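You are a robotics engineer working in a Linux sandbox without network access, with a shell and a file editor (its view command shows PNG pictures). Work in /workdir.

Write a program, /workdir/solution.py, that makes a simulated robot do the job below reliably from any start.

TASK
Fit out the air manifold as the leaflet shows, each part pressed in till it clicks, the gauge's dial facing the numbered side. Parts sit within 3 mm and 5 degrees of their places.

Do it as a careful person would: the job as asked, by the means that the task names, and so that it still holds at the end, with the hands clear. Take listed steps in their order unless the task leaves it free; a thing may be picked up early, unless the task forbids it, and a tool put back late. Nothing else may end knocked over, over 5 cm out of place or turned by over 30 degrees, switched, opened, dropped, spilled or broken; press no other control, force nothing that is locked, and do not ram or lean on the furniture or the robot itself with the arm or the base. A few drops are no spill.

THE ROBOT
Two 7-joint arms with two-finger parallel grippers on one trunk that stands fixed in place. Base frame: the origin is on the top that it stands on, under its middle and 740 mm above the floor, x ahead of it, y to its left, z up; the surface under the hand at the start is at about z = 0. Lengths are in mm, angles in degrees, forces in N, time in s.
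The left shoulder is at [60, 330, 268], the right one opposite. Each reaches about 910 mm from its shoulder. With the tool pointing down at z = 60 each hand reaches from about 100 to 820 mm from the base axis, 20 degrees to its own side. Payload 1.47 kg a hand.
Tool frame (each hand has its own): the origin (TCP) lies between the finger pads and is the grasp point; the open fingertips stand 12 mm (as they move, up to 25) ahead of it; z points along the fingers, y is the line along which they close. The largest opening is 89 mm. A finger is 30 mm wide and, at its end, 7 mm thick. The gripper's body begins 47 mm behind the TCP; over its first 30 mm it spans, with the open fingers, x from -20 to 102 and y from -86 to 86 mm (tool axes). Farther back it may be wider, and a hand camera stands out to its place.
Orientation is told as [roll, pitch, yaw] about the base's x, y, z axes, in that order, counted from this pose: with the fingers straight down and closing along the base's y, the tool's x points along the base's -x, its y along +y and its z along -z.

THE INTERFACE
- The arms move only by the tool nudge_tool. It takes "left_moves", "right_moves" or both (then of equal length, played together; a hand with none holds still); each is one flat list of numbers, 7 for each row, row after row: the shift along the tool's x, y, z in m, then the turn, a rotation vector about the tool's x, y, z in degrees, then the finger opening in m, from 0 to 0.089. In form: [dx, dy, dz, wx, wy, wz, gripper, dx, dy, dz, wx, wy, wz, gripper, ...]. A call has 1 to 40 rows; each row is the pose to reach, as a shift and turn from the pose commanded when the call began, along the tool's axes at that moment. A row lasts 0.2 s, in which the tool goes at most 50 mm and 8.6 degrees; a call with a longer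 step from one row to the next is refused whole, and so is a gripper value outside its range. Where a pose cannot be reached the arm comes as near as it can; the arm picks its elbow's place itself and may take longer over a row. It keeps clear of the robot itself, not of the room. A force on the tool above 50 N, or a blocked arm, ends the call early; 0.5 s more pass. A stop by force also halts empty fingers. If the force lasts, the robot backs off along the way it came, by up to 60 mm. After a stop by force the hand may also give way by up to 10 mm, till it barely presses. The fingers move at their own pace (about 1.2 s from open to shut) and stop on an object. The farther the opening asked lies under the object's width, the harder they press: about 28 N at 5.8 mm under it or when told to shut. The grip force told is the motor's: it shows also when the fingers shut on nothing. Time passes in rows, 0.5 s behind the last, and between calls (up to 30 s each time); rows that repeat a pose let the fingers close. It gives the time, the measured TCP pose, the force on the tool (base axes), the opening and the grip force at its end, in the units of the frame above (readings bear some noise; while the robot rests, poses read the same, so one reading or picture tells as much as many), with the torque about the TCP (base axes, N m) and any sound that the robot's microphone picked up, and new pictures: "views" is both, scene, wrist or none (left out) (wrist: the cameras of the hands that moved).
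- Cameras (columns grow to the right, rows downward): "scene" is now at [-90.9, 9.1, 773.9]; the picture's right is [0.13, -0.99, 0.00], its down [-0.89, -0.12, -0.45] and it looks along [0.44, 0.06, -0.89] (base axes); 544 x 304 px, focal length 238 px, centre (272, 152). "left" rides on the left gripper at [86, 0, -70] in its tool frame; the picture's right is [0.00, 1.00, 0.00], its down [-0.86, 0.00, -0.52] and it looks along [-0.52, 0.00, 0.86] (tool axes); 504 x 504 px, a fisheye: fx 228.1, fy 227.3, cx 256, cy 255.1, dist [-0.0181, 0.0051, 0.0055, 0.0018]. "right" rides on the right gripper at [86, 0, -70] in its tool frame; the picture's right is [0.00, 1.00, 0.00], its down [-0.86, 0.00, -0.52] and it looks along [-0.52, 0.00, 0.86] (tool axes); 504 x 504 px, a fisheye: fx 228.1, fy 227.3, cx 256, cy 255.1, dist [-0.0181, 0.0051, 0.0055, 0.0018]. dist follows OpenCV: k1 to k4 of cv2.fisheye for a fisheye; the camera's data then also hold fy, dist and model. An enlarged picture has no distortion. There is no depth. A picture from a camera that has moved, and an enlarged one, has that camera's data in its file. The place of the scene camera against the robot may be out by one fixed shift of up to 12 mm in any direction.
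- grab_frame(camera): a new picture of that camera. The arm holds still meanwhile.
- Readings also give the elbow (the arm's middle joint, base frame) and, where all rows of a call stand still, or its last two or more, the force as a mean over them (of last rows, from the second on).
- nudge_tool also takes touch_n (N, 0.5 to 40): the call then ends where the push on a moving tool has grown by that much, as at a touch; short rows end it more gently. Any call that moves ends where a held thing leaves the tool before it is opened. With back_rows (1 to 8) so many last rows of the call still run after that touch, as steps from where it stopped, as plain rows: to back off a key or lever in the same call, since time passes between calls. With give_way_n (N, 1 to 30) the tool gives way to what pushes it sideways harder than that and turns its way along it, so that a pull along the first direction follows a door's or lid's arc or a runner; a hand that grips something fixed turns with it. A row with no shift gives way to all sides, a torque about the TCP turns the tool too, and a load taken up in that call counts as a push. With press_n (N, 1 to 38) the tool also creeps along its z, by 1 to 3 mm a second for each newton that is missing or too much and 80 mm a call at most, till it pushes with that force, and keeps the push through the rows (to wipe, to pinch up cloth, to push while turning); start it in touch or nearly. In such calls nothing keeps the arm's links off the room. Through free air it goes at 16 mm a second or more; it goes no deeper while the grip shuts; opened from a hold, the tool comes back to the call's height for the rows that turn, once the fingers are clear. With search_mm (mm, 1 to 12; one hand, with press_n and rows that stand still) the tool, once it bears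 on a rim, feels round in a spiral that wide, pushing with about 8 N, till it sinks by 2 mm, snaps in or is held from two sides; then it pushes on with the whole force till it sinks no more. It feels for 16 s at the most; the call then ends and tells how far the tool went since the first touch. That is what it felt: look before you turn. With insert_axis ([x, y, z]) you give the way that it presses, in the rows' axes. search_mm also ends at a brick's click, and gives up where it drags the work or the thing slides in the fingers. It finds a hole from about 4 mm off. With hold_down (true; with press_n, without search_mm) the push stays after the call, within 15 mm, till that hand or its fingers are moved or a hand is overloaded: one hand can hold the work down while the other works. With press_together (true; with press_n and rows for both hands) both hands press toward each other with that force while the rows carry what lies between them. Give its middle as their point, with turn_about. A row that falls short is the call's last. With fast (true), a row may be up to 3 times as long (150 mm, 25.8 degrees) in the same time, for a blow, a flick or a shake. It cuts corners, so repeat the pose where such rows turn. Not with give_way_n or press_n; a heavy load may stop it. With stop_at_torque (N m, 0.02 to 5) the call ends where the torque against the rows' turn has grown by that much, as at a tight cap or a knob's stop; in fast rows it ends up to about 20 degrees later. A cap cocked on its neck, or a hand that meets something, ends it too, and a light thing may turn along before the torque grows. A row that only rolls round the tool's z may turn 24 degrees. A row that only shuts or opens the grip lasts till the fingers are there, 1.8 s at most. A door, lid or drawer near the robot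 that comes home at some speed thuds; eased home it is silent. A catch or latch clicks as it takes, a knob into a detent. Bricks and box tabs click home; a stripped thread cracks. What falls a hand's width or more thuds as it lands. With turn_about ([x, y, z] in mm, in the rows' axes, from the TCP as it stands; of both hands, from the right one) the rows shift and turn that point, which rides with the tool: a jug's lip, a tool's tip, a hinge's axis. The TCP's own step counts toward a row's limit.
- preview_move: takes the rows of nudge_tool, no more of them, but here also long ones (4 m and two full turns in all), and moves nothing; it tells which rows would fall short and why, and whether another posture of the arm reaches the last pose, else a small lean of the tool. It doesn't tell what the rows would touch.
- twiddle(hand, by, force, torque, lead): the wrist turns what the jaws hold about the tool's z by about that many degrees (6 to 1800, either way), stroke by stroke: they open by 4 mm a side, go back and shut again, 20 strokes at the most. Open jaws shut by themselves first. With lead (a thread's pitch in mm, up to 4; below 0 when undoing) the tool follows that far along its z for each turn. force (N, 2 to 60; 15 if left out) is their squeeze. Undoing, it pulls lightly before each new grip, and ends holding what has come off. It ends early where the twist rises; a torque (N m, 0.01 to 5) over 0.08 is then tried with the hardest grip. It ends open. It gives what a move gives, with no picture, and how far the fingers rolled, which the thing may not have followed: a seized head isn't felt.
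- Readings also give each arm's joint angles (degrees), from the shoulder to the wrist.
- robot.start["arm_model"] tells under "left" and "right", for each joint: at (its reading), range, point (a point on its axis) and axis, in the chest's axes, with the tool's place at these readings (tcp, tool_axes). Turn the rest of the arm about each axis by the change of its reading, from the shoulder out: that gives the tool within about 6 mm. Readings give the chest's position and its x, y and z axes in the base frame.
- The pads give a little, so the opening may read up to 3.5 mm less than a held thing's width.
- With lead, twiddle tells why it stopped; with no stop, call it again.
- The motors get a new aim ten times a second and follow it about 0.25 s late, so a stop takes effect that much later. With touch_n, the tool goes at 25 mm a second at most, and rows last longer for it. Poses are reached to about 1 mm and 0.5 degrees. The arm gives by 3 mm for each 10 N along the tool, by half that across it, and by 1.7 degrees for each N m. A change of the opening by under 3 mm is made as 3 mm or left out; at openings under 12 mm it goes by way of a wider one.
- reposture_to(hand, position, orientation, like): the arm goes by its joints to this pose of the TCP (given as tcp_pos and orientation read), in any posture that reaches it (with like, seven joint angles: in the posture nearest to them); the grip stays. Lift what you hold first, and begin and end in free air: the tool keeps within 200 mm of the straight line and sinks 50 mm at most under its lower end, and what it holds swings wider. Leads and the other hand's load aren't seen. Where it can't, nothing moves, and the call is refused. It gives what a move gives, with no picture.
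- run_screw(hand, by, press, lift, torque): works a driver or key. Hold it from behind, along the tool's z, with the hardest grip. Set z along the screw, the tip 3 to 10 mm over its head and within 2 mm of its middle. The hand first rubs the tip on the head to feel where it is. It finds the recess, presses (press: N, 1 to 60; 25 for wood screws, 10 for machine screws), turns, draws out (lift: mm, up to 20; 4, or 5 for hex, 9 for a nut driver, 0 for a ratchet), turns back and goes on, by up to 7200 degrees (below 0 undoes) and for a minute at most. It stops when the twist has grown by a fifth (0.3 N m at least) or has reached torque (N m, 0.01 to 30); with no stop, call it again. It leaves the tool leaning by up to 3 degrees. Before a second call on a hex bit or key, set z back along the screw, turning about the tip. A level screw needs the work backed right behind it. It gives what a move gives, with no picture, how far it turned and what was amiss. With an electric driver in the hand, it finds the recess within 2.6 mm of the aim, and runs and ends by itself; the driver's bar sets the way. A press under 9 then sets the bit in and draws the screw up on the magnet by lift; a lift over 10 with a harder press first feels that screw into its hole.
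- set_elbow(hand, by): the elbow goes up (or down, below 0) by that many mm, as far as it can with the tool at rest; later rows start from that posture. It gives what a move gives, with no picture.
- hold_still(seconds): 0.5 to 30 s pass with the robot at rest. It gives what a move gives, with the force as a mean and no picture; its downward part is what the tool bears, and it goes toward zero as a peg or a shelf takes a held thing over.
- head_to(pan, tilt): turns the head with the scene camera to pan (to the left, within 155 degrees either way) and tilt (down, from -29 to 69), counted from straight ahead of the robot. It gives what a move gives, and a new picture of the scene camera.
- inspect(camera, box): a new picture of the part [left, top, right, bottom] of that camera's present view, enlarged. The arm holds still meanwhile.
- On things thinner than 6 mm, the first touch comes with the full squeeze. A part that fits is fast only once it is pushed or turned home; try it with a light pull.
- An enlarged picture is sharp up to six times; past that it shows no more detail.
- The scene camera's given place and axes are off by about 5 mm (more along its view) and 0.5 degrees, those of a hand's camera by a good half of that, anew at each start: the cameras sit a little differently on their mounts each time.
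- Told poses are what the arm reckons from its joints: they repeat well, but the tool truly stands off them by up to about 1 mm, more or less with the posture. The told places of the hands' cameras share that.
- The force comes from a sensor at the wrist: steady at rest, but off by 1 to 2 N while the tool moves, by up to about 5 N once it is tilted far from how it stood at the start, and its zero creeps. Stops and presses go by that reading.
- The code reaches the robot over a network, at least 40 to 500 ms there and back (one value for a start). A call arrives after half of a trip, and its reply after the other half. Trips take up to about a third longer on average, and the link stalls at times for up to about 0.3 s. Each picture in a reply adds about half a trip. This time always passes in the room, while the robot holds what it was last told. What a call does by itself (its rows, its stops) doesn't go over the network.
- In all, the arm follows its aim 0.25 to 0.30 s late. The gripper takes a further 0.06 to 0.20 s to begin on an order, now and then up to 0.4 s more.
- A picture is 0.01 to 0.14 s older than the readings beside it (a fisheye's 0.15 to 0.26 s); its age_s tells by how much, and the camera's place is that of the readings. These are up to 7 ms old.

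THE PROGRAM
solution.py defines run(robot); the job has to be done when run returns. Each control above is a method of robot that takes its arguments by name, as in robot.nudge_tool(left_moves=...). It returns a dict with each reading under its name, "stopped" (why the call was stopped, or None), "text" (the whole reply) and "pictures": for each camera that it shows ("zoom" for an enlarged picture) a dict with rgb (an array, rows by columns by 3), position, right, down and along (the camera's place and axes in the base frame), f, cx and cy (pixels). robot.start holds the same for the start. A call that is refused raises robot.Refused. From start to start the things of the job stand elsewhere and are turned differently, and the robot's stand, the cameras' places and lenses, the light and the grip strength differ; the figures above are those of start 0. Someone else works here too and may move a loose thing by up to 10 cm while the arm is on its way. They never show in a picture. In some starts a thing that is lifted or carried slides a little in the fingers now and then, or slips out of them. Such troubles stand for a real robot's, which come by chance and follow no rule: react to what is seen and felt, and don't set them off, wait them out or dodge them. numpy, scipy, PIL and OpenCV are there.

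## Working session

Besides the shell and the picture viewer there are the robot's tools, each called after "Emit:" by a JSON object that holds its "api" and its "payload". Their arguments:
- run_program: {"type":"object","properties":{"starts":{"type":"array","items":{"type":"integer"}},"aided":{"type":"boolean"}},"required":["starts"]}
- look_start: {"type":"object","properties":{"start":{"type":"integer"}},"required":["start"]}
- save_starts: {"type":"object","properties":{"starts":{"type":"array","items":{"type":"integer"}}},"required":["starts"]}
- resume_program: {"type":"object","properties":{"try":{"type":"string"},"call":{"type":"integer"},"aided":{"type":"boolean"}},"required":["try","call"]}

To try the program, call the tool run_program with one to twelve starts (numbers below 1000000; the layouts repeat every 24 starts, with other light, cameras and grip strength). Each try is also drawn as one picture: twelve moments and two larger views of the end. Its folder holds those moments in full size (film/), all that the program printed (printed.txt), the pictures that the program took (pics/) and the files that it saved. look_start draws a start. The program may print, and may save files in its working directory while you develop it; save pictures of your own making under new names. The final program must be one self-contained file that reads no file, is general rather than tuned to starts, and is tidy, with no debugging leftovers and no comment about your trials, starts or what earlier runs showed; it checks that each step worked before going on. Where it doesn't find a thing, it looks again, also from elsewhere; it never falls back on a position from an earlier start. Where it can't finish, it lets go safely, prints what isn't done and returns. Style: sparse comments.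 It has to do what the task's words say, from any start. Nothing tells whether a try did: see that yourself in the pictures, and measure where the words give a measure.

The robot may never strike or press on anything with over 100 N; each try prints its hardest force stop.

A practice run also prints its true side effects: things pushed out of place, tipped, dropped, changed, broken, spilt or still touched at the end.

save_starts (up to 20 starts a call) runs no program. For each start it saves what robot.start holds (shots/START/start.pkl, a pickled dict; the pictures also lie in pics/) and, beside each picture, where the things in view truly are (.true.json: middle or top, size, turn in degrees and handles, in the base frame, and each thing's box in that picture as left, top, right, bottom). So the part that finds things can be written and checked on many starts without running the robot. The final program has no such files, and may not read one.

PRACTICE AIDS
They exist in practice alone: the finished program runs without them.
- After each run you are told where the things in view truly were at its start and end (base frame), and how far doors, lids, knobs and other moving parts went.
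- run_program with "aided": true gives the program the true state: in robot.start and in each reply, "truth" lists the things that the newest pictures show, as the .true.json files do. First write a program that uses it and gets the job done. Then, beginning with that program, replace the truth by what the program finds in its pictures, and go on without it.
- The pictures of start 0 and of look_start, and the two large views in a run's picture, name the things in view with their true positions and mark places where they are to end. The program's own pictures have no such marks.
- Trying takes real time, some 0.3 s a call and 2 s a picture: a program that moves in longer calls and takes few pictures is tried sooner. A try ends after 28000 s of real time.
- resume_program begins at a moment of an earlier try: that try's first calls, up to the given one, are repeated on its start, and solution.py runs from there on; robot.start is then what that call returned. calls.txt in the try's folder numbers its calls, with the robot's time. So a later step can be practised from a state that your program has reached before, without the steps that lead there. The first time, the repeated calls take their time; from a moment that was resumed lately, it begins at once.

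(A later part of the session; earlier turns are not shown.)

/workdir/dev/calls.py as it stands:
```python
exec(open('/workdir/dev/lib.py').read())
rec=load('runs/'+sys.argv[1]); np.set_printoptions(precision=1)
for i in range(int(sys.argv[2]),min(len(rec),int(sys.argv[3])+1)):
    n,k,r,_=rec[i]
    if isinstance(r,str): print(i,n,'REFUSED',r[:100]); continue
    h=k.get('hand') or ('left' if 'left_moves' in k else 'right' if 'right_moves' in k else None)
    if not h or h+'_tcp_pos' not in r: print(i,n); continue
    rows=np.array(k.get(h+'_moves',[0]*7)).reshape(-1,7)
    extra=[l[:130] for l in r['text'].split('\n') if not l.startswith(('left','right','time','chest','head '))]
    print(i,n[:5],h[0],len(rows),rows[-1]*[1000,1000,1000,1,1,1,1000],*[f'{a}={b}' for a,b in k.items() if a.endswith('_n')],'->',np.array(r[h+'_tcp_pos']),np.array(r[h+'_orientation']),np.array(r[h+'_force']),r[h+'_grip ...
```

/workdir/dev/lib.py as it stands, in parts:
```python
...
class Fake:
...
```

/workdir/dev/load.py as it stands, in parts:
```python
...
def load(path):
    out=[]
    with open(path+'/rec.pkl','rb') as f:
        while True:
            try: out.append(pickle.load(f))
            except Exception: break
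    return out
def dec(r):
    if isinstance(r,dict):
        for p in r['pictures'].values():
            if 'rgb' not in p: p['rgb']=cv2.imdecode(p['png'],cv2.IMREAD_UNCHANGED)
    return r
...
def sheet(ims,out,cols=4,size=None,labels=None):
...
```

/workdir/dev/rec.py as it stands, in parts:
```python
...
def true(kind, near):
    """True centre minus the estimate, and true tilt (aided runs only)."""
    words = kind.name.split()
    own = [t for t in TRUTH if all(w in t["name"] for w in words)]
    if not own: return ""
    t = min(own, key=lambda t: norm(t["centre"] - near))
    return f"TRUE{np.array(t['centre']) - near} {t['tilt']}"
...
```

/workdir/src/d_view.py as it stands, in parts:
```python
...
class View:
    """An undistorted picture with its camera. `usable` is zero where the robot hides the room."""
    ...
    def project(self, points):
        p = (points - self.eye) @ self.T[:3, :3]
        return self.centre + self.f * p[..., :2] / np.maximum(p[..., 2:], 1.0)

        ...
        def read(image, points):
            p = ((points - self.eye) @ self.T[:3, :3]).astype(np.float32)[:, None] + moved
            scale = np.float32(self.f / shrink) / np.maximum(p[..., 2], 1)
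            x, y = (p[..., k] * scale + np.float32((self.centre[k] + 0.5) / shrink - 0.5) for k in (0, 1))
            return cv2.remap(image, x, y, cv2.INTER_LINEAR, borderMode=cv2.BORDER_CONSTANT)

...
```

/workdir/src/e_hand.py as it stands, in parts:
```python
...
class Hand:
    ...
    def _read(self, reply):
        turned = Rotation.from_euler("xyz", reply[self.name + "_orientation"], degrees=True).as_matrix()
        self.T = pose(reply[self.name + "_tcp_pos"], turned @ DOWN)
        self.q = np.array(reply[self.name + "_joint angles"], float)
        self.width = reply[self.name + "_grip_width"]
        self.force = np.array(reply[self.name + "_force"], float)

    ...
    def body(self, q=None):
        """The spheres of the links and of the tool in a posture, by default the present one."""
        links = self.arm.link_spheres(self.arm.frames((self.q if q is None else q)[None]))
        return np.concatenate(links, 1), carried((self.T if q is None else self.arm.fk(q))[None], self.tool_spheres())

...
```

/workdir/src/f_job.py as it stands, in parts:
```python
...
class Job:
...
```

```bash
cd /workdir && grep -n "STOP\|posture off" runs/03[01]_start*/log.txt runs/02[689]_start*/log.txt | cut -c1-220; python3 dev/calls.py 031_start11 1 51 | sed 's/  */ /g; s/stopped in row.*/touch/' | cut -c1-200 | sed -n '1,9p;26,32p;43,52p'
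```

```text
runs/030_start3/log.txt:148:posture off 370 [ 21.9   0.1 -21.9   0.1  -0.4  -0.1   0.3] [ 16.1  -1.   32.  137.9   0.9  42.8 -48.7]
runs/030_start4/log.txt:1:posture off 3 [-15.8  -1.5  16.2   0.2  -0.4  -0.    1.4] [ 66.1   2.7 -67.1 118.6  -4.4 115.9 -81.6]
runs/030_start4/log.txt:86:STOP 210 nudge_tool stopped in row 5 (right hand): the held thing left the tool; the commanded pose is now the measured one
runs/030_start4/log.txt:105:posture off 254 [ 14.5  -0.1 -14.6   0.2  -0.   -0.1  -0.2] [ 64.1   0.1 -34.4 127.    9.2  78.5 -34.4]
runs/030_start4/log.txt:118:STOP 276 nudge_tool stopped in row 6 (right hand): it sank and bears again, or is held from two sides; the commanded pose is now the measured one
runs/030_start4/log.txt:146:STOP 328 nudge_tool stopped in row 6 (right hand): it sank and bears again, or is held from two sides; the commanded pose is now the measured one
runs/030_start4/log.txt:185:posture off 404 [ 20.6   0.1 -20.6  -0.3  -0.1   0.5   0.4] [ 62.9  -0.    8.4 133.2  20.7  45.8 -93.2]
runs/030_start4/log.txt:238:STOP 503 nudge_tool stopped in row 6 (right hand): it sank and bears again, or is held from two sides; the commanded pose is now the measured one
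runs/030_start4/log.txt:254:posture off 537 [-11.2  -0.4  11.3   0.1  -0.3  -0.    0.5] [ 68.7   2.  -33.2 127.3  -3.3  88.9  14. ]
runs/030_start4/log.txt:328:posture off 723 [-11.   -0.8  11.2   0.1  -1.5  -0.1   1.1] [112.4   3.1 -59.2 133.7   3.9  44.7 -41.8]
runs/030_start5/log.txt:67:STOP 178 nudge_tool stopped in row 6 (left hand): it sank and bears again, or is held from two sides; the commanded pose is now the measured one
runs/030_start5/log.txt:86:STOP 209 nudge_tool stopped in row 6 (left hand): it sank and bears again, or is held from two sides; the commanded pose is now the measured one
runs/030_start5/log.txt:121:STOP 271 nudge_tool stopped in row 6 (left hand): it sank and bears again, or is held from two sides; the commanded pose is now the measured one
runs/030_start5/log.txt:160:posture off 346 [-187.5   36.8  187.5   -0.9    2.5    3.2    6. ] [  77.7  -16.4 -126.1  138.7  -43.7  156.8  -17.6]
runs/030_start5/log.txt:162:posture off 349 [-15.    0.   14.9  -0.1  -0.1   0.1  -0. ] [ 29.1  -0.6 -83.8 145.4 -48.4 156.9   2.1]
runs/030_start5/log.txt:191:STOP 404 nudge_tool stopped in row 6 (right hand): it sank and bears again, or is held from two sides; the commanded pose is now the measured one
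runs/030_start5/log.txt:199:posture off 417 [ 10.6  -0.  -10.6   0.   -0.   -0.    0.3] [ 72.5   0.1   8.2 137.1   4.5  42.4 -86.9]
runs/030_start5/log.txt:278:STOP 576 nudge_tool stopped in row 6 (right hand): it sank and bears again, or is held from two sides; the commanded pose is now the measured one
runs/030_start5/log.txt:339:posture off 703 [-11.5  -0.3  11.6   0.    0.2   0.1   0.4] [ 82.5   0.1 -78.8 111.7 -28.2 115.8 -15.6]
runs/030_start6/log.txt:74:STOP 171 nudge_tool stopped in row 6 (left hand): it sank and bears again, or is held from two sides; the commanded pose is now the measured one
runs/030_start6/log.txt:125:STOP 264 nudge_tool stopped in row 6 (left hand): it sank and bears again, or is held from two sides; the commanded pose is now the measured one
runs/030_start6/log.txt:192:STOP 391 nudge_tool stopped in row 6 (left hand): it sank and bears again, or is held from two sides; the commanded pose is now the measured one
runs/030_start6/log.txt:223:STOP 453 nudge_tool stopped in row 6 (right hand): it sank and bears again, or is held from two sides; the commanded pose is now the measured one
runs/030_start6/log.txt:253:posture off 507 [-13.7  -0.5  13.7   0.1  -0.4   0.1   0.6] [ 86.2   1.9 -56.8 123.4 -10.6  87.9  -5.6]
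runs/030_start6/log.txt:254:posture off 510 [ 10.4  -0.6 -10.3   0.3  -0.5  -0.7   0.5] [ 11.5  -3.2 -13.7 148.3  38.   81.4  83.9]
runs/030_start6/log.txt:294:STOP 592 nudge_tool stopped in row 6 (left hand): it sank and bears again, or is held from two sides; the commanded pose is now the measured one
runs/030_start6/log.txt:347:STOP 705 nudge_tool stopped in row 6 (right hand): it sank and bears again, or is held from two sides; the commanded pose is now the measured one
runs/031_start10/log.txt:104:STOP 231 nudge_tool stopped in row 6 (left hand): it sank and bears again, or is held from two sides; the commanded pose is now the measured one
runs/031_start10/log.txt:119:posture off 255 [-10.3   0.1  10.2  -0.3   0.7   0.3  -0.4] [ 70.5  -1.8 -17.1 138.   -1.   44.  141.4]
runs/031_start10/log.txt:126:STOP 265 nudge_tool stopped in row 6 (left hand): it sank and bears again, or is held from two sides; the commanded pose is now the measured one
runs/031_start10/log.txt:146:STOP 297 nudge_tool stopped in row 6 (left hand): it sank and bears again, or is held from two sides; the commanded pose is now the measured one
runs/031_start10/log.txt:167:STOP 329 nudge_tool stopped in row 6 (left hand): it sank and bears again, or is held from two sides; the commanded pose is now the measured one
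runs/031_start10/log.txt:186:STOP 360 nudge_tool stopped in row 6 (left hand): it sank and bears again, or is held from two sides; the commanded pose is now the measured one
runs/031_start10/log.txt:223:STOP 422 nudge_tool stopped in row 6 (left hand): it sank and bears again, or is held from two sides; the commanded pose is now the measured one
runs/031_start10/log.txt:277:STOP 523 nudge_tool stopped in row 6 (right hand): it sank and bears again, or is held from two sides; the commanded pose is now the measured one
runs/031_start10/log.txt:335:posture off 631 [-10.9  -0.1  11.    0.1  -0.2   0.1   0.2] [ 76.3   0.5 -33.9 118.1 -47.9  88.1 -77.3]
runs/031_start10/log.txt:346:posture off 654 [-41.    0.3  41.2  -0.1  -1.2  -0.    1.1] [ 67.1   0.7  -1.3 131.3  12.8  51.7  10.7]
runs/031_start10/log.txt:373:posture off 702 [ 26.2   0.  -26.2  -0.1   0.    0.2  -0.2] [ 22.2  -0.2  10.4 131.2  17.1  64.2  45.4]
runs/031_start11/log.txt:1:STOP 6 reposture_to stopped (right hand): the arm was blocked; the commanded pose is now the measured one
runs/031_start11/log.txt:9:STOP 29 reposture_to stopped (right hand): the arm was blocked; the commanded pose is now the measured one
runs/031_start11/log.txt:18:STOP 46 reposture_to stopped (right hand): the arm was blocked (hand on something outside); the commanded pose is now the measured one
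runs/031_start11/log.txt:20:STOP 47 reposture_to stopped (right hand): the arm was blocked; the commanded pose is now the measured one
runs/031_start11/log.txt:22:STOP 48 reposture_to stopped (right hand): the arm was blocked; the commanded pose is now the measured one
runs/031_start11/log.txt:24:STOP 49 reposture_to stopped (right hand): the arm was blocked; the commanded pose is now the measured one
runs/031_start11/log.txt:26:STOP 50 reposture_to stopped (right hand): the arm was blocked; the commanded pose is now the measured one
runs/031_start11/log.txt:28:STOP 51 reposture_to stopped (right hand): the arm was blocked; the commanded pose is now the measured one
runs/031_start3/log.txt:37:STOP 111 nudge_tool stopped in row 6 (left hand): it sank and bears again, or is held from two sides; the commanded pose is now the measured one
runs/031_start3/log.txt:44:posture off 121 [-31.4  -0.   31.    0.1   0.8  -0.3  -0.8] [ 51.8  -1.7 -33.2 134.9 -15.8  80.6  85.3]
runs/031_start3/log.txt:165:posture off 345 [ 21.9  -0.  -21.9  -0.1  -0.4   0.1   0.2] [ 16.5  -0.4  32.1 137.3   0.4  43.  -48. ]
runs/031_start3/log.txt:189:STOP 385 nudge_tool stopped in row 6 (left hand): it sank and bears again, or is held from two sides; the commanded pose is now the measured one
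runs/031_start3/log.txt:220:STOP 434 nudge_tool stopped in row 6 (left hand): it sank and bears again, or is held from two sides; the commanded pose is now the measured one
runs/031_start3/log.txt:239:STOP 466 nudge_tool stopped in row 6 (left hand): it sank and bears again, or is held from two sides; the commanded pose is now the measured one
runs/031_start3/log.txt:290:posture off 555 [-10.5   1.1  10.1   0.2   1.5  -1.3  -0.8] [ 125.    -6.5  -51.3  139.3  -56.    43.2 -122.8]
runs/031_start3/log.txt:365:posture off 739 [-27.   -0.   26.8   0.2   0.4  -0.5  -0.7] [ 66.4  -1.9 -26.7 121.4 -24.8  99.8  29. ]
runs/031_start7/log.txt:76:STOP 194 nudge_tool stopped in row 6 (right hand): it sank and bears again, or is held from two sides; the commanded pose is now the measured one
runs/031_start7/log.txt:101:posture off 236 [-36.8   0.9  36.2  -0.    0.7  -0.1  -0.6] [ 70.8  -1.1 -78.3  99.   -7.6 104.7  -5.9]
runs/031_start7/log.txt:167:STOP 328 nudge_tool stopped in row 6 (left hand): it sank and bears again, or is held from two sides; the commanded pose is now the measured one
runs/031_start7/log.txt:203:STOP 390 nudge_tool stopped in row 6 (left hand): it sank and bears again, or is held from two sides; the commanded pose is now the measured one
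runs/031_start7/log.txt:222:STOP 425 nudge_tool stopped in row 6 (right hand): it sank and bears again, or is held from two sides; the commanded pose is now the measured one
runs/031_start7/log.txt:319:STOP 607 nudge_tool stopped in row 6 (left hand): it sank and bears again, or is held from two sides; the commanded pose is now the measured one
runs/031_start7/log.txt:344:posture off 654 [-13.5  -1.5  13.6   0.2  -2.1  -0.2   1.4] [118.8   4.  -64.  131.9   5.   46.4 -37. ]
runs/031_start7/log.txt:389:posture off 736 [-10.5  -0.4  10.5   0.   -0.8   0.1   0.5] [102.6   3.9 -40.6 124.4   9.   40.2  32.6]
runs/031_start7/log.txt:390:posture off 737 [-12.8  -0.   12.8  -0.2  -0.6   0.2   0.5] [112.3   1.5 -29.8 135.5   1.2  43.1  28.6]
runs/031_start7/log.txt:423:STOP 805 nudge_tool stopped in row 6 (right hand): it sank and bears again, or is held from two sides; the commanded pose is now the measured one
runs/031_start7/log.txt:429:posture off 817 [-50.9   0.3  50.5   0.    0.4  -0.1  -0.4] [ 60.6  -0.6 -66.8  95.5  -9.  107.8  56. ]
runs/031_start8/log.txt:127:STOP 269 nudge_tool stopped in row 6 (right hand): it sank and bears again, or is held from two sides; the commanded pose is now the measured one
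runs/031_start8/log.txt:149:STOP 302 nudge_tool stopped in row 6 (right hand): it sank and bears again, or is held from two sides; the commanded pose is now the measured one
runs/031_start8/log.txt:169:STOP 333 nudge_tool stopped in row 6 (right hand): it sank and bears again, or is held from two sides; the commanded pose is now the measured one
runs/031_start8/log.txt:183:STOP 354 nudge_tool stopped in row 5 (right hand): the held thing left the tool; the commanded pose is now the measured one
runs/031_start8/log.txt:199:STOP 378 nudge_tool stopped in row 6 (right hand): it sank and bears again, or is held from two sides; the commanded pose is now the measured one
runs/031_start8/log.txt:244:STOP 459 nudge_tool stopped in row 6 (left hand): it sank and bears again, or is held from two sides; the commanded pose is now the measured one
runs/031_start8/log.txt:267:STOP 499 reposture_to stopped (right hand): the held thing left the tool; the commanded pose is now the measured one
runs/031_start8/log.txt:281:posture off 525 [-13.5   0.1  13.2   0.    0.7  -0.2  -0.5] [ 35.6  -2.8 -21.9 131.9 -19.6  80.4 -94.2]
runs/031_start8/log.txt:307:STOP 576 nudge_tool stopped in row 6 (left hand): it sank and bears again, or is held from two sides; the commanded pose is now the measured one
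runs/031_start8/log.txt:374:STOP 733 nudge_tool stopped in row 3 (right hand): the held thing left the tool; the commanded pose is now the measured one
runs/031_start8/log.txt:402:posture off 787 [-12.9   0.2  13.    0.2   0.7  -0.3  -0.4] [109.1  -1.7 -56.7 136.7  -1.9  44.1 -37.1]
runs/031_start8/log.txt:434:posture off 838 [-21.9   0.1  21.5   0.2   0.4  -0.6  -0.3] [ 92.2  -2.1 -44.6 133.6 -52.5 101.5 -75.7]
runs/031_start9/log.txt:42:STOP 119 nudge_tool stopped in row 6 (left hand): it sank and bears again, or is held from two sides; the commanded pose is now the measured one
runs/031_start9/log.txt:62:STOP 150 nudge_tool stopped in row 6 (left hand): it sank and bears again, or is held from two sides; the commanded pose is now the measured one
runs/031_start9/log.txt:205:STOP 403 nudge_tool stopped in row 6 (right hand): it sank and bears again, or is held from two sides; the commanded pose is now the measured one
runs/031_start9/log.txt:356:posture off 731 [-26.8   0.3  26.6   0.1   0.2  -0.4  -0. ] [ 77.7  -1.5 -29.6 133.  -53.2 103.1 -75.3]
runs/026_start0/log.txt:92:STOP 238 nudge_tool stopped in row 6 (right hand): it sank and bears again, or is held from two sides; the commanded pose is now the measured one
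runs/026_start0/log.txt:106:posture off 262 [-12.    0.3  11.7  -0.    0.5   0.1  -0.3] [ 59.7  -2.4 -38.5 120.9  -4.6  75.6  90.2]
runs/026_start0/log.txt:108:posture off 272 [-15.5   0.9  15.1   0.1   1.   -0.2  -0.9] [ 89.3  -2.5 -68.1 121.   -5.6  75.4 -29.2]
runs/026_start0/log.txt:109:posture off 273 [-23.8   0.3  23.7   0.1   0.9   0.1  -0.7] [109.1  -1.6 -58.1 136.4  -1.8  44.4 -37.3]
runs/026_start0/log.txt:131:STOP 319 nudge_tool stopped in row 6 (left hand): it sank and bears again, or is held from two sides; the commanded pose is now the measured one
runs/026_start0/log.txt:149:STOP 350 nudge_tool stopped in row 6 (left hand): it sank and bears again, or is held from two sides; the commanded pose is now the measured one
runs/026_start0/log.txt:167:STOP 381 nudge_tool stopped in row 6 (left hand): it sank and bears again, or is held from two sides; the commanded pose is now the measured one
runs/026_start0/log.txt:176:STOP 392 nudge_tool stopped in row 6 (left hand): it sank and bears again, or is held from two sides; the commanded pose is now the measured one
runs/026_start0/log.txt:185:STOP 403 nudge_tool stopped in row 6 (left hand): it sank and bears again, or is held from two sides; the commanded pose is now the measured one
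runs/026_start0/log.txt:203:STOP 434 nudge_tool stopped in row 6 (left hand): it sank and bears again, or is held from two sides; the commanded pose is now the measured one
runs/026_start0/log.txt:230:posture off 491 [-12.3  -0.1  12.4   0.1  -0.3  -0.3   0.4] [ 82.1   1.2 -31.2 137.    0.9  42.  -39.4]
runs/026_start0/log.txt:268:STOP 568 nudge_tool stopped in row 6 (left hand): it sank and bears again, or is held from two sides; the commanded pose is now the measured one
runs/026_start0/log.txt:315:posture off 654 [-11.9  -0.1  12.1  -0.1   0.2   0.3  -0.5] [  95.2    1.5  -27.   139.2  -84.2   44.3 -136.4]
runs/026_start0/log.txt:363:STOP 767 nudge_tool stopped in row 6 (right hand): it sank and bears again, or is held from two sides; the commanded pose is now the measured one
runs/026_start0/log.txt:444:posture off 936 [-16.8  -0.5  17.2   0.2  -0.8  -0.1   0.6] [ 55.1   2.9 -29.9 109.9  -4.3  81.2  93.8]
runs/026_start0/log.txt:445:posture off 937 [-32.7   0.5  32.    0.1   0.6  -0.2  -0.8] [ 52.8  -1.4 -58.9 100.1  -8.9 109.4  41. ]
runs/026_start8/log.txt:64:STOP 172 nudge_tool stopped in row 6 (left hand): it sank and bears again, or is held from two sides; the commanded pose is now the measured one
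runs/026_start8/log.txt:92:STOP 228 nudge_tool stopped in row 5 (right hand): the held thing left the tool; the commanded pose is now the measured one
runs/026_start8/log.txt:94:posture off 229 [-14.3  -0.3  14.4  -0.   -0.7   0.1   0.7] [ 64.1   3.3 -24.4 115.1  -5.4  75.5 -41.2]
runs/026_start8/log.txt:95:posture off 230 [-29.4   0.2  29.    0.2   0.4  -0.2  -0.4] [ 57.3  -1.2 -56.2 102.7  -9.4 106.5 -26.5]
runs/026_start8/log.txt:100:posture off 244 [ 27.1  -0.3 -27.1  -0.1   0.8   0.   -0.5] [ 40.5   1.1  45.5 140.   -1.1  39.3  71.8]
runs/026_start8/log.txt:147:posture off 362 [-10.1   0.1  10.2   0.1   0.4  -0.1  -0.4] [109.6  -1.2 -57.1 136.7  -1.6  44.1 -37.4]
runs/028_start1/log.txt:55:STOP 160 nudge_tool stopped in row 6 (left hand): it sank and bears again, or is held from two sides; the commanded pose is now the measured one
runs/028_start1/log.txt:88:STOP 230 nudge_tool stopped in row 6 (left hand): it sank and bears again, or is held from two sides; the commanded pose is now the measured one
runs/028_start1/log.txt:106:STOP 262 nudge_tool stopped in row 6 (left hand): it sank and bears again, or is held from two sides; the commanded pose is now the measured one
runs/028_start1/log.txt:124:STOP 293 nudge_tool stopped in row 6 (left hand): it sank and bears again, or is held from two sides; the commanded pose is now the measured one
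runs/028_start1/log.txt:188:STOP 432 nudge_tool stopped in row 6 (right hand): it sank and bears again, or is held from two sides; the commanded pose is now the measured one
runs/028_start1/log.txt:206:STOP 464 nudge_tool stopped in row 6 (right hand): it sank and bears again, or is held from two sides; the commanded pose is now the measured one
runs/028_start2/log.txt:93:posture off 256 [-10.2  -0.1  10.1  -0.    0.2  -0.1  -0.3] [ 48.7  -2.4 -15.6 106.7 -13.  120.9  44. ]
runs/028_start2/log.txt:97:posture off 274 [-55.5   8.9  46.6  -1.4   0.3  -4.9  15.7] [124.4 -17.2 -55.3 132.9 -22.3 -68.1  41.3]
runs/028_start2/log.txt:117:posture off 325 [-18.5   0.1  18.3  -0.1   0.2   0.2  -0.4] [ 97.   -0.1 -28.2 132.6  16.8  50.4 108.3]
runs/028_start2/log.txt:154:STOP 398 nudge_tool stopped in row 6 (right hand): it sank and bears again, or is held from two sides; the commanded pose is now the measured one
runs/028_start2/log.txt:161:posture off 413 [ 15.4   0.4 -15.4  -0.3   0.3   0.3  -0.3] [ 64.2   0.7 -34.9 126.8   9.2  78.4 -35. ]
runs/028_start2/log.txt:257:STOP 619 nudge_tool stopped in row 6 (right hand): it sank and bears again, or is held from two sides; the commanded pose is now the measured one
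runs/029_start2/log.txt:1:posture off 2 [-12.2  -0.1  12.4  -0.1  -0.    0.1   0.2] [ 49.4   0.7 -74.8 118.3 -10.1 123.9  40.8]
runs/029_start2/log.txt:44:posture off 136 [ 14.7   0.3 -14.7  -0.1   0.3   0.2  -0.4] [ 64.    0.8 -34.7 126.8   9.2  78.4 -35.2]
runs/029_start5/log.txt:58:STOP 154 nudge_tool stopped in row 6 (left hand): it sank and bears again, or is held from two sides; the commanded pose is now the measured one
1 repos l 1 [0 0 0 0 0 0 0] -> [284.9 388.2 241.8] [-43.2 -0.5 -61.5] [ 0.3 -3.2 -1. ] 88.9
2 repos l 1 [0 0 0 0 0 0 0] -> [223.4 382.8 274.5] [-75.1 -32.5 -82.6] [ 0.1 -5.2 -2.3] 88.9
3 repos l 1 [0 0 0 0 0 0 0] -> [196. 303.9 400.2] [-79.9 -62.1 -84.2] [ 0.5 -5.1 -2.6] 88.9
4 repos l 1 [0 0 0 0 0 0 0] -> [156.6 379.9 440.1] [ -7.6 -83.1 -135.6] [ 0.7 -4.6 -2.7] 88.9
5 repos r 1 [0 0 0 0 0 0 0] -> [ 339.3 -323.6 259.2] [-48.1 -24.5 -92.8] [ 0. 1.7 -0.1] 88.9
6 repos r 1 [0 0 0 0 0 0 0] -> [ 180.5 -389.4 408.2] [ -35.8 -77.5 -170.4] [0. 1. 0.3] 88.9 the right wrist leant on something, up to 40 N stops so far: 1 stopped (right hand): the arm was blocked; th
7 head_to
8 repos r 1 [0 0 0 0 0 0 0] -> [ 287.5 -336.4 332.7] [ 75. -49.1 122.3] [-0.8 1.9 0.2] 88.9 the right wrist leant on something, up to 7 N stops so far: 1
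9 repos r 1 [0 0 0 0 0 0 0] -> [ 338.4 -177.7 241.2] [ 69.7 -16.9 160.8] [-1.3 1.2 0.4] 88.9 stops so far: 1
26 repos r 1 [0 0 0 0 0 0 0] -> [453.4 209.8 274. ] [-10. 29. 147.1] [-0.6 -1.2 0.1] 88.9 stops so far: 1
27 repos r 1 [0 0 0 0 0 0 0] -> [489.1 31.3 352.4] [ 14. 27.3 165.5] [-0.5 -0.5 0.2] 88.9 stops so far: 1
28 repos r 1 [0 0 0 0 0 0 0] -> [ 370.8 -345. 349.7] [ 49. -19.3 141.5] [0. 1.6 0.2] 88.9 stops so far: 1
29 repos r 1 [0 0 0 0 0 0 0] -> [ 173.7 -386.4 425.2] [ 35.5 -75.9 115.9] [0.3 1.5 0.3] 88.9 the right wrist leant on something, up to 50 N stops so far: 2 stopped (right hand): the arm was blocked; t
30 repos l 1 [0 0 0 0 0 0 0] -> [208.7 417.6 240.3] [ 52.3 -41.1 131.1] [ 0.2 -4.2 -1.3] 88.9 the right wrist leant on something, up to 9 N stops so far: 2
31 repos l 1 [0 0 0 0 0 0 0] -> [340.7 354.3 275.4] [ -4. -7.3 119.2] [-0.1 -0.1 -0.1] 88.9 the right wrist leant on something, up to 8 N stops so far: 2
32 repos l 1 [0 0 0 0 0 0 0] -> [304.6 384.9 238.1] [ -0.1 0.1 134.8] [0.2 0.4 0.2] 88.9 the right wrist leant on something, up to 9 N stops so far: 2
43 inspect
44 nudge l 17 [ 0. 0. 0. 0. 0. 90. 88.9] -> [305.3 385.6 148.6] [ 0.1 0. 134.9] [ 0. -0.1 0.1] 88.9 the right wrist leant on something, up to 8 N stops so far: 2
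45 inspect
46 repos r 1 [0 0 0 0 0 0 0] -> [ 174.6 -386.7 424.5] [ 37. -76. 114.5] [0.3 1.4 0.5] 88.9 the right wrist leant on something, up to 31 N stops so far: 3 stopped (right hand): the arm was blocked (han
47 repos r 1 [0 0 0 0 0 0 0] -> [ 175.6 -387. 423.8] [ 36.4 -76.3 115.3] [0.3 1.4 0.5] 88.9 the right wrist leant on something, up to 20 N stops so far: 4 stopped (right hand): the arm was blocked; th
48 repos r 1 [0 0 0 0 0 0 0] -> [ 180.4 -390.8 419.4] [ 37.7 -78.9 115.5] [0. 1.7 0.3] 88.9 the right forearm leant on something, up to 61 N stops so far: 5 stopped (right hand): the arm was blocked; 
49 repos r 1 [0 0 0 0 0 0 0] -> [ 180.4 -390.8 419.4] [ 37.6 -78.9 115.5] [0.4 2.1 0.5] 88.9 the right forearm leant on something, up to 21 N stops so far: 6 stopped (right hand): the arm was blocked;
50 repos r 1 [0 0 0 0 0 0 0] -> [ 182. -390.6 417.1] [ 38.7 -79.5 115. ] [-0.1 2.1 0.5] 88.9 the right forearm leant on something, up to 35 N stops so far: 7 stopped (right hand): the arm was blocked;
51 repos r 1 [0 0 0 0 0 0 0] -> [ 185.8 -393. 413.9] [ 41. -80.7 114.2] [0.2 2.6 0.7] 88.9 the right forearm leant on something, up to 71 N stops so far: 8 stopped (right hand): the arm was blocked; t
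```

View /workdir/runs/031_start11/film.png

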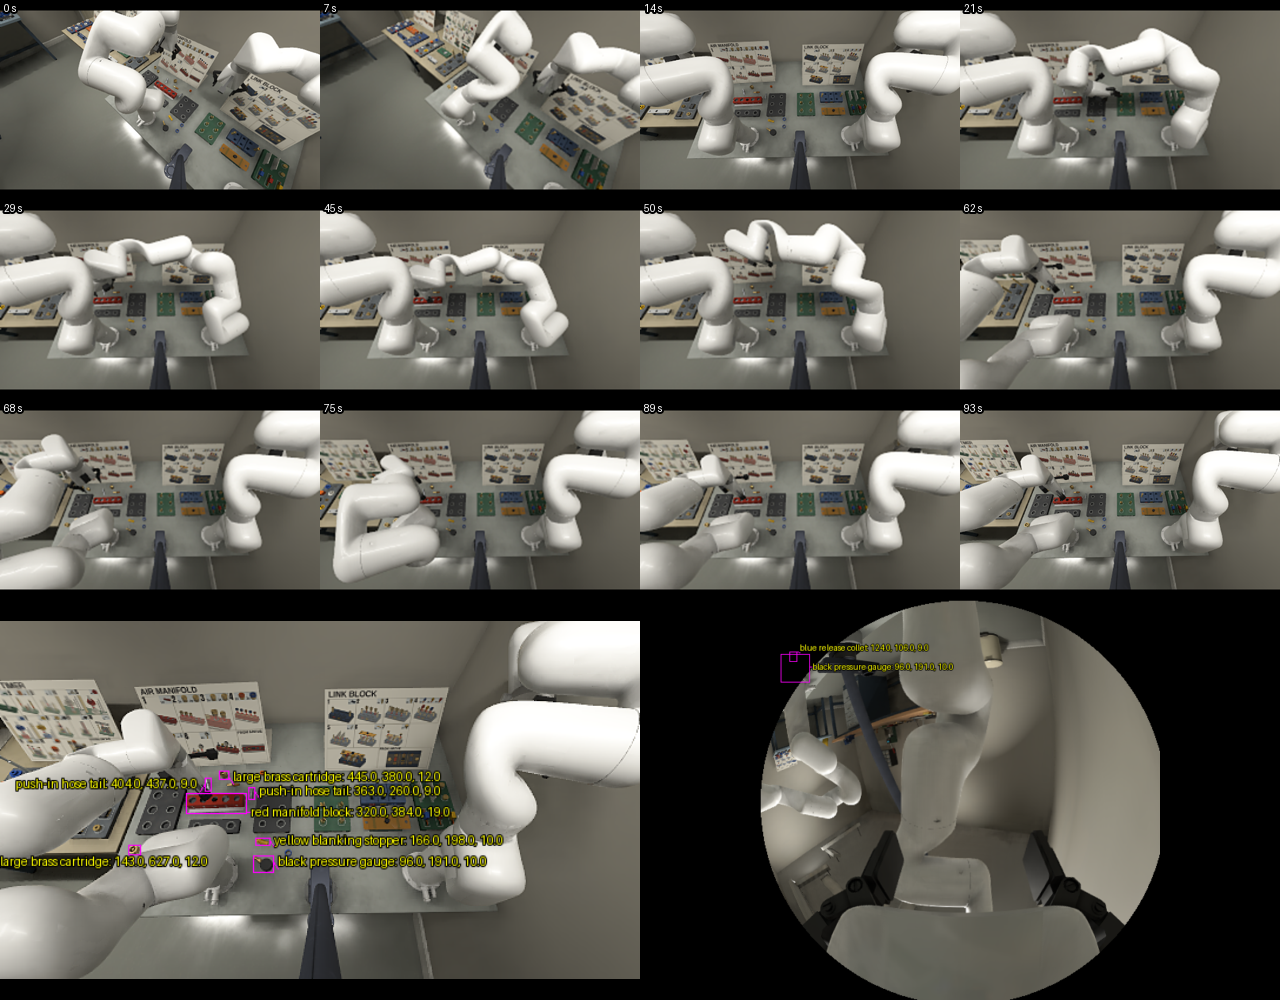

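```bash
cd /workdir && grep -c "leant" runs/*/calls.txt | grep -v ":0"; cat > /tmp/v.py <<'E'
exec(open('/workdir/dev/lib.py').read())
rec=load('runs/031_start11')
job=Job(Fake(rec)); h=job.hands[1]
for i in (0,5,6,8,28,29,46,48,51):
    h._read(rec[i][2]); L,T=h.body(); S=np.vstack([L[0],T[0]]); k=(S[:,1]-S[:,3]).argmin()
    print(i,h.q,(S[:,1]-S[:,3]).min().round(),S[k],k, 'leant' in rec[i][2]['text'])
print(rec[6][2]['text'][:1500])
print(rec[6][2].keys())
E
python3 /tmp/v.py; ls shots | head -30; grep -rl leant runs/*/rec.pkl
```

```text
0 [  45.1    4.3    3.9  103.7   -0.3   72.  -130.9] -386.0 [  65.67 -335.65  268.     50.  ] 2 False
5 [ 64.3  11.3 -59.5 110.9  -4.  114.4 -75.3] -396.0 [ 144.33 -350.76  563.78   45.  ] 18 False
6 [  81.2   20.2 -114.3  116.8   -7.8  149.5  -33.6] -544.0 [ 402.11 -501.61  452.62   42.  ] 33 True
8 [ 66.8  20.8 -61.1 108.7 -13.9 136.4   9.4] -387.0 [ 290.5  -386.34  352.79    0.5 ] 128 True
28 [ 85.   18.2 -81.7  99.4 -13.5 120.1  23.9] -393.0 [ 362.65 -392.18  374.5     0.5 ] 128 False
29 [  85.2   21.7 -119.7  115.7   -9.2  151.6  -20. ] -543.0 [ 392.64 -501.1   474.79   42.  ] 33 True
46 [  84.8   21.4 -119.2  115.7   -9.2  151.6  -19.5] -544.0 [ 393.4  -501.86  472.94   42.  ] 33 True
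48 [  82.    18.7 -114.4  115.5   -9.   151.6  -19. ] -543.0 [ 403.69 -501.32  457.65   42.  ] 33 True
51 [  79.7   16.3 -109.7  115.4   -9.   151.5  -17.8] -538.0 [ 413.74 -496.31  444.48   42.  ] 33 True
time: 12.6
left_tcp_pos: [156.7, 379.7, 440.0]
left_orientation: [-8.4, -83.2, -135.1]
left_force: [0.6, -4.7, -2.8]
left_moment: [-0.17, 0.35, -0.62]
left_grip_width: 88.9
left_gripper_force: 0.1
left_joint angles: [84.9, 21.4, -125.2, 118.0, -8.4, 156.4, -24.6]
left_elbow: [109.9, 255.1, 551.8]
right_tcp_pos: [180.5, -389.4, 408.2]
right_orientation: [-35.8, -77.5, -170.4]
right_force: [0.0, 1.0, 0.3]
right_moment: [-0.09, -0.07, 0.17]
right_grip_width: 88.9
right_gripper_force: 0.0
right_joint angles: [81.2, 20.2, -114.3, 116.8, -7.8, 149.5, -33.6]
right_elbow: [120.0, -256.9, 550.0]
the right wrist leant on something, up to 40 N
chest position: [0.0, 0.0, 268.0]
chest axes: [[1.0, -0.0001, -0.0001], [0.0001, 1.0, 0.0], [0.0001, 0.0, 1.0]]
head pan, tilt: [43.3, 59.9]
stops so far: 1
stopped (right hand): the arm was blocked; the commanded pose is now the measured one
dict_keys(['stopped', 'text', 'time', 'left_tcp_pos', 'left_orientation', 'left_force', 'left_moment', 'left_grip_width', 'left_gripper_force', 'left_joint angles', 'left_elbow', 'right_tcp_pos', 'right_orientation', 'right_force', 'right_moment', 'right_grip_width', 'right_gripper_force', 'right_joint angles', 'right_elbow', 'the right wrist leant on something, up to 40 N', 'chest position', 'chest axes', 'head pan, tilt', 'stops so far', 'stopped (right hand)', 'truth', 'pictures'])
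0
1
10
11
2
3
4
5
6
7
8
9
runs/015_start11/rec.pkl
runs/031_start11/rec.pkl
```

```bash
cd /workdir && cat > /tmp/v.py <<'E'
exec(open('/workdir/dev/lib.py').read())
ims=[];labs=[]
for run in ['026_start0','028_start1','028_start2','031_start3','030_start4','030_start5','030_start6','031_start7','031_start8','031_start9','031_start10','031_start11']:
    f=open('runs/'+run+'/rec.pkl','rb')
    while True:
        r=pickle.load(f)
        if r[0]=='head_to': break
    v=View(dec(r[2])['pictures']['scene']); im=v.rgb.copy()
    for y in (-900,-800,-700,-600,-500,500,600,700,800,900):
        p=v.project(np.array([[-150.,y,0],[-60,y,0]])).astype(int)
        cv2.line(im,tuple(p[0]),tuple(p[1]),(255,0,0) if abs(y)==600 else (0,255,0),1)
    ims.append(im); labs.append(run)
sheet(ims,'/tmp/b.png',3,None,labs)
E
python3 /tmp/v.py
```

```text
(no output)
```

View /tmp/b.png

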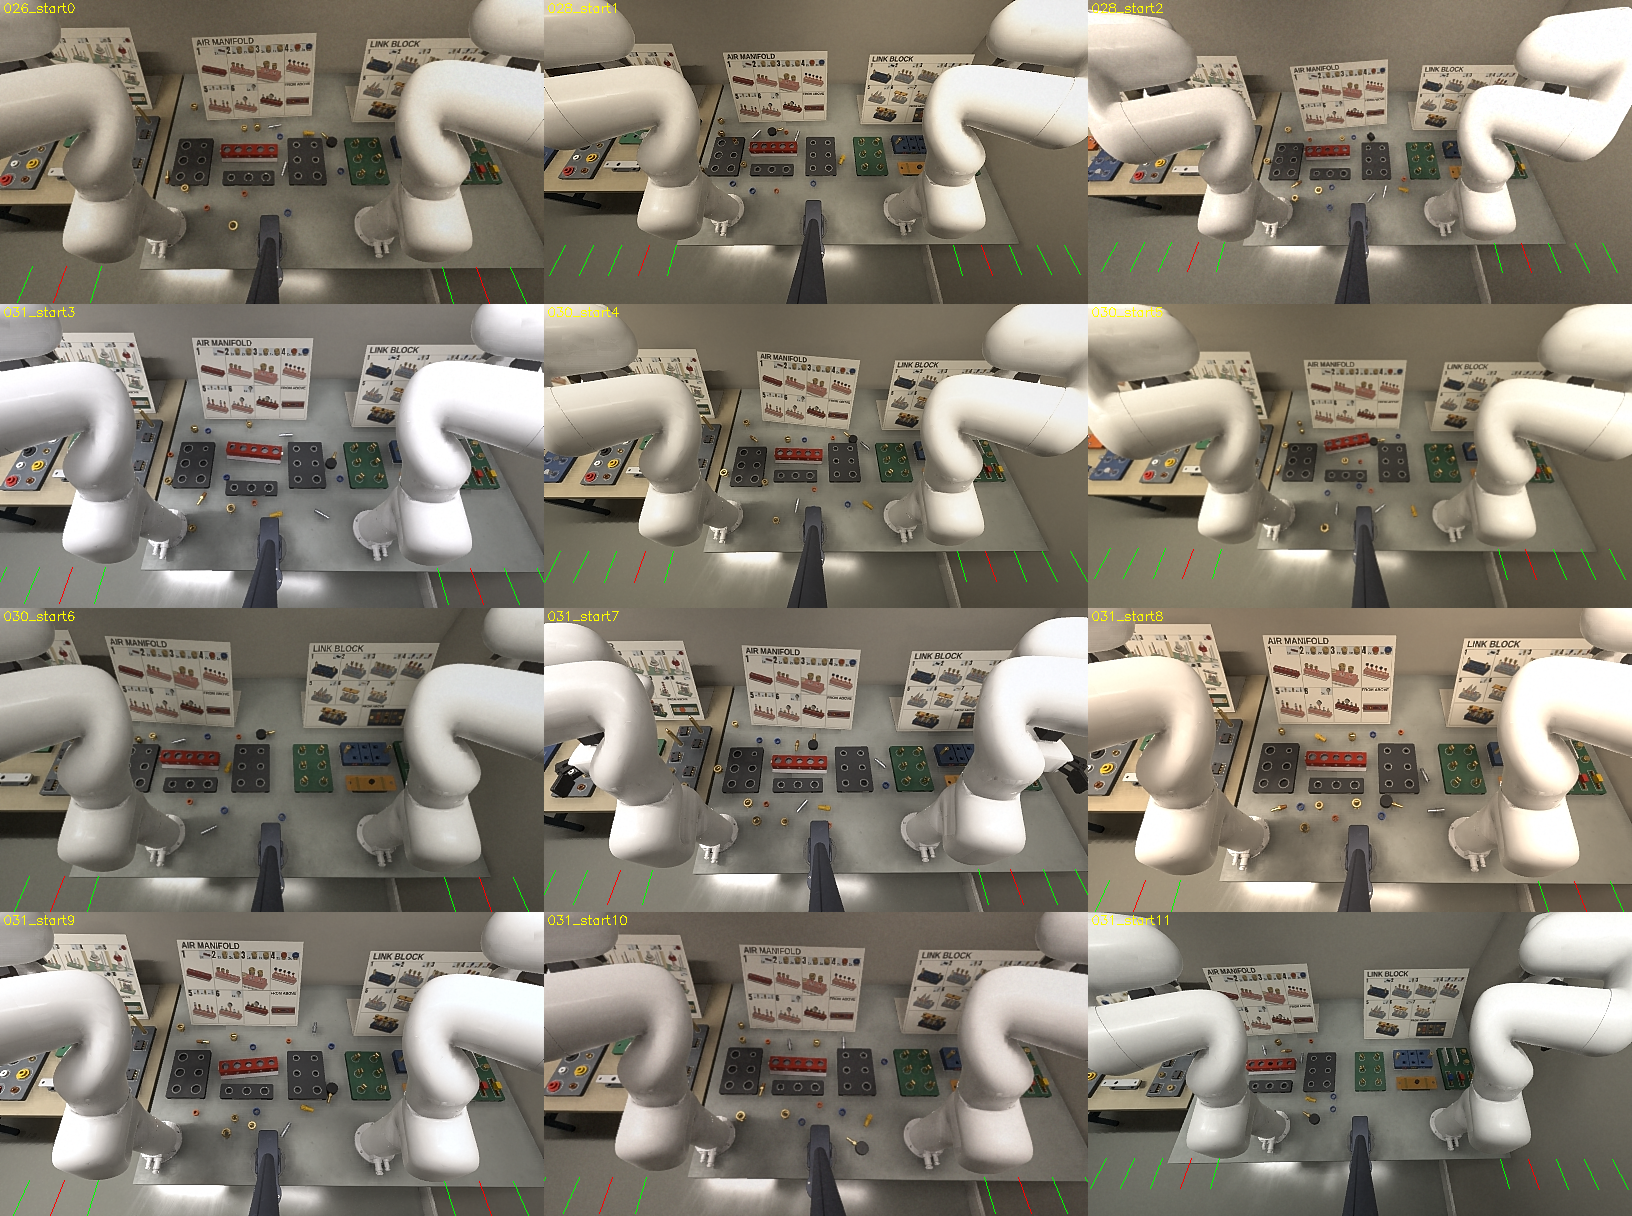

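```bash
cd /workdir && sed -n '375,432p' runs/031_start3/log.txt | cut -c1-250; cat > /tmp/v.py <<'E'
exec(open('/workdir/dev/lib.py').read())
for s in range(12):
    st=pickle.load(open(f'shots/{s}/start.pkl','rb')); p=st['pictures']['scene']
    e,a=np.array(p['position']),np.array(p['along'])
    import json,glob
    b=None
    for f in glob.glob(f'shots/{s}/**/*.true.json',recursive=True):
        j=json.load(open(f)); j=j if isinstance(j,list) else j.get('things',j)
        for t in j:
            if 'manifold block' in t['name']: b=t['centre']
    print(s,e-a*e[2]/a[2],b)
E
python3 /tmp/v.py
```

```text
== gauge 3 1856 1224.2 761
examine gauge [('gauge', array([ 310. , -228.9,   11.2]), 0.43, 0.64, 86), ('gauge', array([ 345.3, -247.8,   10.1]), 0.36, 0.19, 88)] TRUE[-0.  -1.1 -1.2] 90
examine gauge [('gauge', array([ 310. , -228.9,   11.2]), 0.43, 0.64, 86), ('gauge', array([ 345.3, -247.8,   10.1]), 0.38, 0.19, 88)] TRUE[-0.  -1.1 -1.2] 90
examine gauge [('gauge', array([ 310. , -228.9,   11.2]), 0.43, 0.64, 86), ('gauge', array([ 345.3, -247.8,   10.1]), 0.38, 0.19, 88)] TRUE[-0.  -1.1 -1.2] 90
grasp left stem 4.3 20.0 1.5
   tipped 0.5 0.53
second [ 309.9 -229.8    9.4] [-0.1 -0.9 -1.9] 0.47 88.8 TRUE[ 0.1 -0.2  0.6] 90
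   third 0.57 TRUE[ 0.1 -0.1  0.7] 90
   down -0.456121964088465 [-0.1  0.1 -0.5] [-0.3 -0.7  0.2]
   take gauge 10 9.5 [-0.3 -0.9  0.3]
in hand gauge [-1.7 -0.2  1.2] [0.1 0.1 0.3] 0.38 [ 8 13  5 -1 14 14  8 14  6  3  4]
    TRUE[ 1.7 -0.2  1.3] 90
in hand gauge [-0.3  0.7 -0.1] [-0.   0.2  0.4] 0.41 [13 11 15  6 17 18 13  5  5  8  4]
    TRUE[0.  2.2 0.2] 66
meet [354.8 128.7 148.9] [-0.4 -0.5 -0.7] [-0.4  0.8 -0.4] (np.float64(1.3221948585433037), np.int64(348))
taker [ 1.4 -1.2  0.7] 0.52 TRUE[-1.5  0.4  0.5] 66
   in -0.142499132509564 [-0.3  0.1  0.1] [0.1 0.4 0. ]
   take gauge 20 20.1 [0.4 0.6 0.3]
REFUSED 788 reposture_to it found no way there; nothing moved
port 3 [ 0.1 -0.3  0.3] -0.11 0.68
in hand gauge [-8.9  0.4  0.4] [  1.  -20.3  -0.2] 0.78 [24 24 26 19 22 24 26 28 24 27  8]
    TRUE[-0.3  6.7 -0.8] 1
   rim -9.0
TROUBLE the gauge is not held as it seemed
in hand gauge [-0.2  0.3  0.2] [-0.  -0.8 -0. ] 0.79 [55 28 55 42 55 56 36 38 49 56  8]
    TRUE[ 0.5  7.2 -0.1] 1
put gauge [424.7  -9.4  71.5] -3.2
examine gauge [('gauge', array([425.6,  -3.9,  10.2]), 0.49, 0.25, 87), ('gauge', array([407.7,  32.1,  10.2]), 0.36, 0.15, 90)] TRUE[-0.6 -1.1  4.8] 73
examine gauge [('gauge', array([418.1,  -0.8,  25.7]), 0.54, 0.27, 92), ('gauge', array([425.6,  -3.9,  10.2]), 0.49, 0.25, 87)] TRUE[  6.9  -4.2 -10.7] 73
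examine gauge [('gauge', array([423.5,  -3.2,  18. ]), 0.61, 0.42, 67), ('gauge', array([420.3,  37. ,  14.8]), 0.38, 0.2, 79)] TRUE[ 1.5 -1.8 -3. ] 73
TROUBLE the gauge is not where it was seen
REFUSED 825 reposture_to it found no way there; nothing moved
survey [('gauge', np.float64(425.0), np.float64(0.0), np.float64(0.43)), ('gauge', np.float64(402.0), np.float64(471.0), np.float64(0.37))]
survey [('gauge', np.float64(393.0), np.float64(462.0), np.float64(0.57)), ('gauge', np.float64(425.0), np.float64(0.0), np.float64(0.43)), ('gauge', np.float64(448.0), np.float64(528.0), np.float64(0.36)), ('gauge', np.float64(499.0), np.float64(403
examine gauge [('gauge', array([422.7, 463.3,  10.8]), 0.29, 0.25, 91), ('gauge', array([374.9, 466.1,  10.6]), 0.31, 0.22, 87)] TRUE[   2.3 -468.3    4.2] 73
examine gauge [('gauge', array([407.8, 468.6,  38.8]), 0.25, 0.28, 1), ('gauge', array([422.7, 463.3,  10.8]), 0.29, 0.25, 91)] TRUE[  17.2 -473.6  -23.8] 73
examine gauge [('gauge', array([400.8, 450.6,  32.6]), 0.28, 0.49, 38), ('gauge', array([358.4, 420.8,  36.4]), 0.3, 0.41, 140)] TRUE[  24.2 -455.6  -17.6] 73
TROUBLE the gauge is not where it was seen
REFUSED 853 reposture_to it found no way there; nothing moved
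survey [('gauge', np.float64(425.0), np.float64(0.0), np.float64(0.43)), ('gauge', np.float64(453.0), np.float64(524.0), np.float64(0.39)), ('gauge', np.float64(401.0), np.float64(456.0), np.float64(0.36)), ('gauge', np.float64(426.0), np.float64(13.
REFUSED 874 reposture_to it found no way there; nothing moved
REFUSED 876 reposture_to it found no way there; nothing moved
   excused: <run_path>.Refusal: reposture_to was refused: it found no way there; nothing moved
REFUSED 877 reposture_to it found no way there; nothing moved
survey [('gauge', np.float64(424.0), np.float64(-4.0), np.float64(0.44)), ('gauge', np.float64(453.0), np.float64(524.0), np.float64(0.39)), ('gauge', np.float64(400.0), np.float64(469.0), np.float64(0.38)), ('gauge', np.float64(401.0), np.float64(45
Traceback (most recent call last):
  File "solution.py", line 2131, in run
    log('==',kind.name,n,round(time.time()-t),rec.last['time'],rec.n); LIMIT[0]=time.time()+700; job.fit(kind,n)
                                                                                                 ~~~~~~~^^^^^^^^
  File "solution.py", line 2048, in fit
    self.advance(kind, number)
    ~~~~~~~~~~~~^^^^^^^^^^^^^^
  File "solution.py", line 2024, in advance
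    self.pick(self.candidate(kind), number)
              ~~~~~~~~~~~~~~^^^^^^
  File "solution.py", line 2015, in candidate
    self.survey(kind)
    ~~~~~~~~~~~^^^^^^
0 [294.06  59.93   0.  ] [325.0, 78.0, 19.0]
1 [288.65  74.67   0.  ] [325.0, 178.0, 19.0]
2 [268.67 128.88   0.  ] [335.0, 145.0, 19.0]
3 [249.31  98.62   0.  ] [340.0, 59.0, 19.0]
4 [311.71 -15.75   0.  ] [321.0, 66.0, 19.0]
5 [208.02 138.99   0.  ] [384.0, 78.0, 19.0]
6 [249.51 239.09   0.  ] [322.0, 289.0, 19.0]
7 [284.7   87.22   0.  ] [311.0, 73.0, 19.0]
8 [254.18  11.38   0.  ] [316.0, 81.0, 19.0]
9 [272.09 -17.05   0.  ] [315.0, 74.0, 19.0]
10 [214.68  90.96   0.  ] [310.0, 79.0, 19.0]
11 [222.6  360.24   0.  ] [320.0, 384.0, 19.0]
```

```bash
cd /workdir && cat > /tmp/v.py <<'E'
exec(open('/workdir/dev/lib.py').read())
rec=load('runs/031_start3')
idx=[i for i,r in enumerate(rec) if r[0]=='inspect' and 770<i<830]
print(idx)
ims=[dec(rec[i][2])['pictures']['zoom']['rgb'] for i in idx]
sheet(ims,'/tmp/b.png',4,0.75,idx)
for i in idx: print(i,rec[i][1]['camera'],[t for t in rec[i][2]['truth'] if 'gauge' in t['name']])
E
python3 /tmp/v.py | cut -c1-200
```

```text
[773, 776, 781, 794, 795, 799, 809, 811, 813, 815, 820, 823]
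773 left [{'name': 'black pressure gauge', 'centre': [310.0, -229.0, 94.0], 'size': [39.0, 20.0, 74.0], 'yaw': -116.0, 'tilt': 90, 'foot_top_z': [84.0, 104.0]}]
776 left [{'name': 'black pressure gauge', 'centre': [360.0, 92.0, 150.0], 'size': [39.0, 20.0, 74.0], 'yaw': 8.0, 'tilt': 66, 'foot_top_z': [117.0, 183.0]}]
781 right [{'name': 'black pressure gauge', 'centre': [361.0, 92.0, 150.0], 'size': [39.0, 20.0, 74.0], 'yaw': 8.0, 'tilt': 66, 'foot_top_z': [117.0, 183.0]}]
794 right [{'name': 'black pressure gauge', 'centre': [340.0, 57.0, 113.0], 'size': [39.0, 20.0, 74.0], 'yaw': 84.0, 'tilt': 1, 'foot_top_z': [76.0, 150.0]}]
795 right [{'name': 'black pressure gauge', 'centre': [340.0, 57.0, 113.0], 'size': [39.0, 20.0, 74.0], 'yaw': 84.0, 'tilt': 1, 'foot_top_z': [76.0, 150.0]}]
799 right [{'name': 'black pressure gauge', 'centre': [341.0, 57.0, 113.0], 'size': [39.0, 20.0, 74.0], 'yaw': 84.0, 'tilt': 1, 'foot_top_z': [75.0, 150.0]}]
809 right [{'name': 'black pressure gauge', 'centre': [425.0, -5.0, 15.0], 'size': [39.0, 20.0, 74.0], 'yaw': 91.0, 'tilt': 73, 'foot_top_z': [-14.0, 44.0]}]
811 right [{'name': 'black pressure gauge', 'centre': [425.0, -5.0, 15.0], 'size': [39.0, 20.0, 74.0], 'yaw': 91.0, 'tilt': 73, 'foot_top_z': [-14.0, 44.0]}]
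813 right [{'name': 'black pressure gauge', 'centre': [425.0, -5.0, 15.0], 'size': [39.0, 20.0, 74.0], 'yaw': 91.0, 'tilt': 73, 'foot_top_z': [-14.0, 44.0]}]
815 right [{'name': 'black pressure gauge', 'centre': [425.0, -5.0, 15.0], 'size': [39.0, 20.0, 74.0], 'yaw': 91.0, 'tilt': 73, 'foot_top_z': [-14.0, 44.0]}]
820 left [{'name': 'black pressure gauge', 'centre': [425.0, -5.0, 15.0], 'size': [39.0, 20.0, 74.0], 'yaw': 91.0, 'tilt': 73, 'foot_top_z': [-14.0, 44.0]}]
823 left [{'name': 'black pressure gauge', 'centre': [425.0, -5.0, 15.0], 'size': [39.0, 20.0, 74.0], 'yaw': 91.0, 'tilt': 73, 'foot_top_z': [-14.0, 44.0]}]
```

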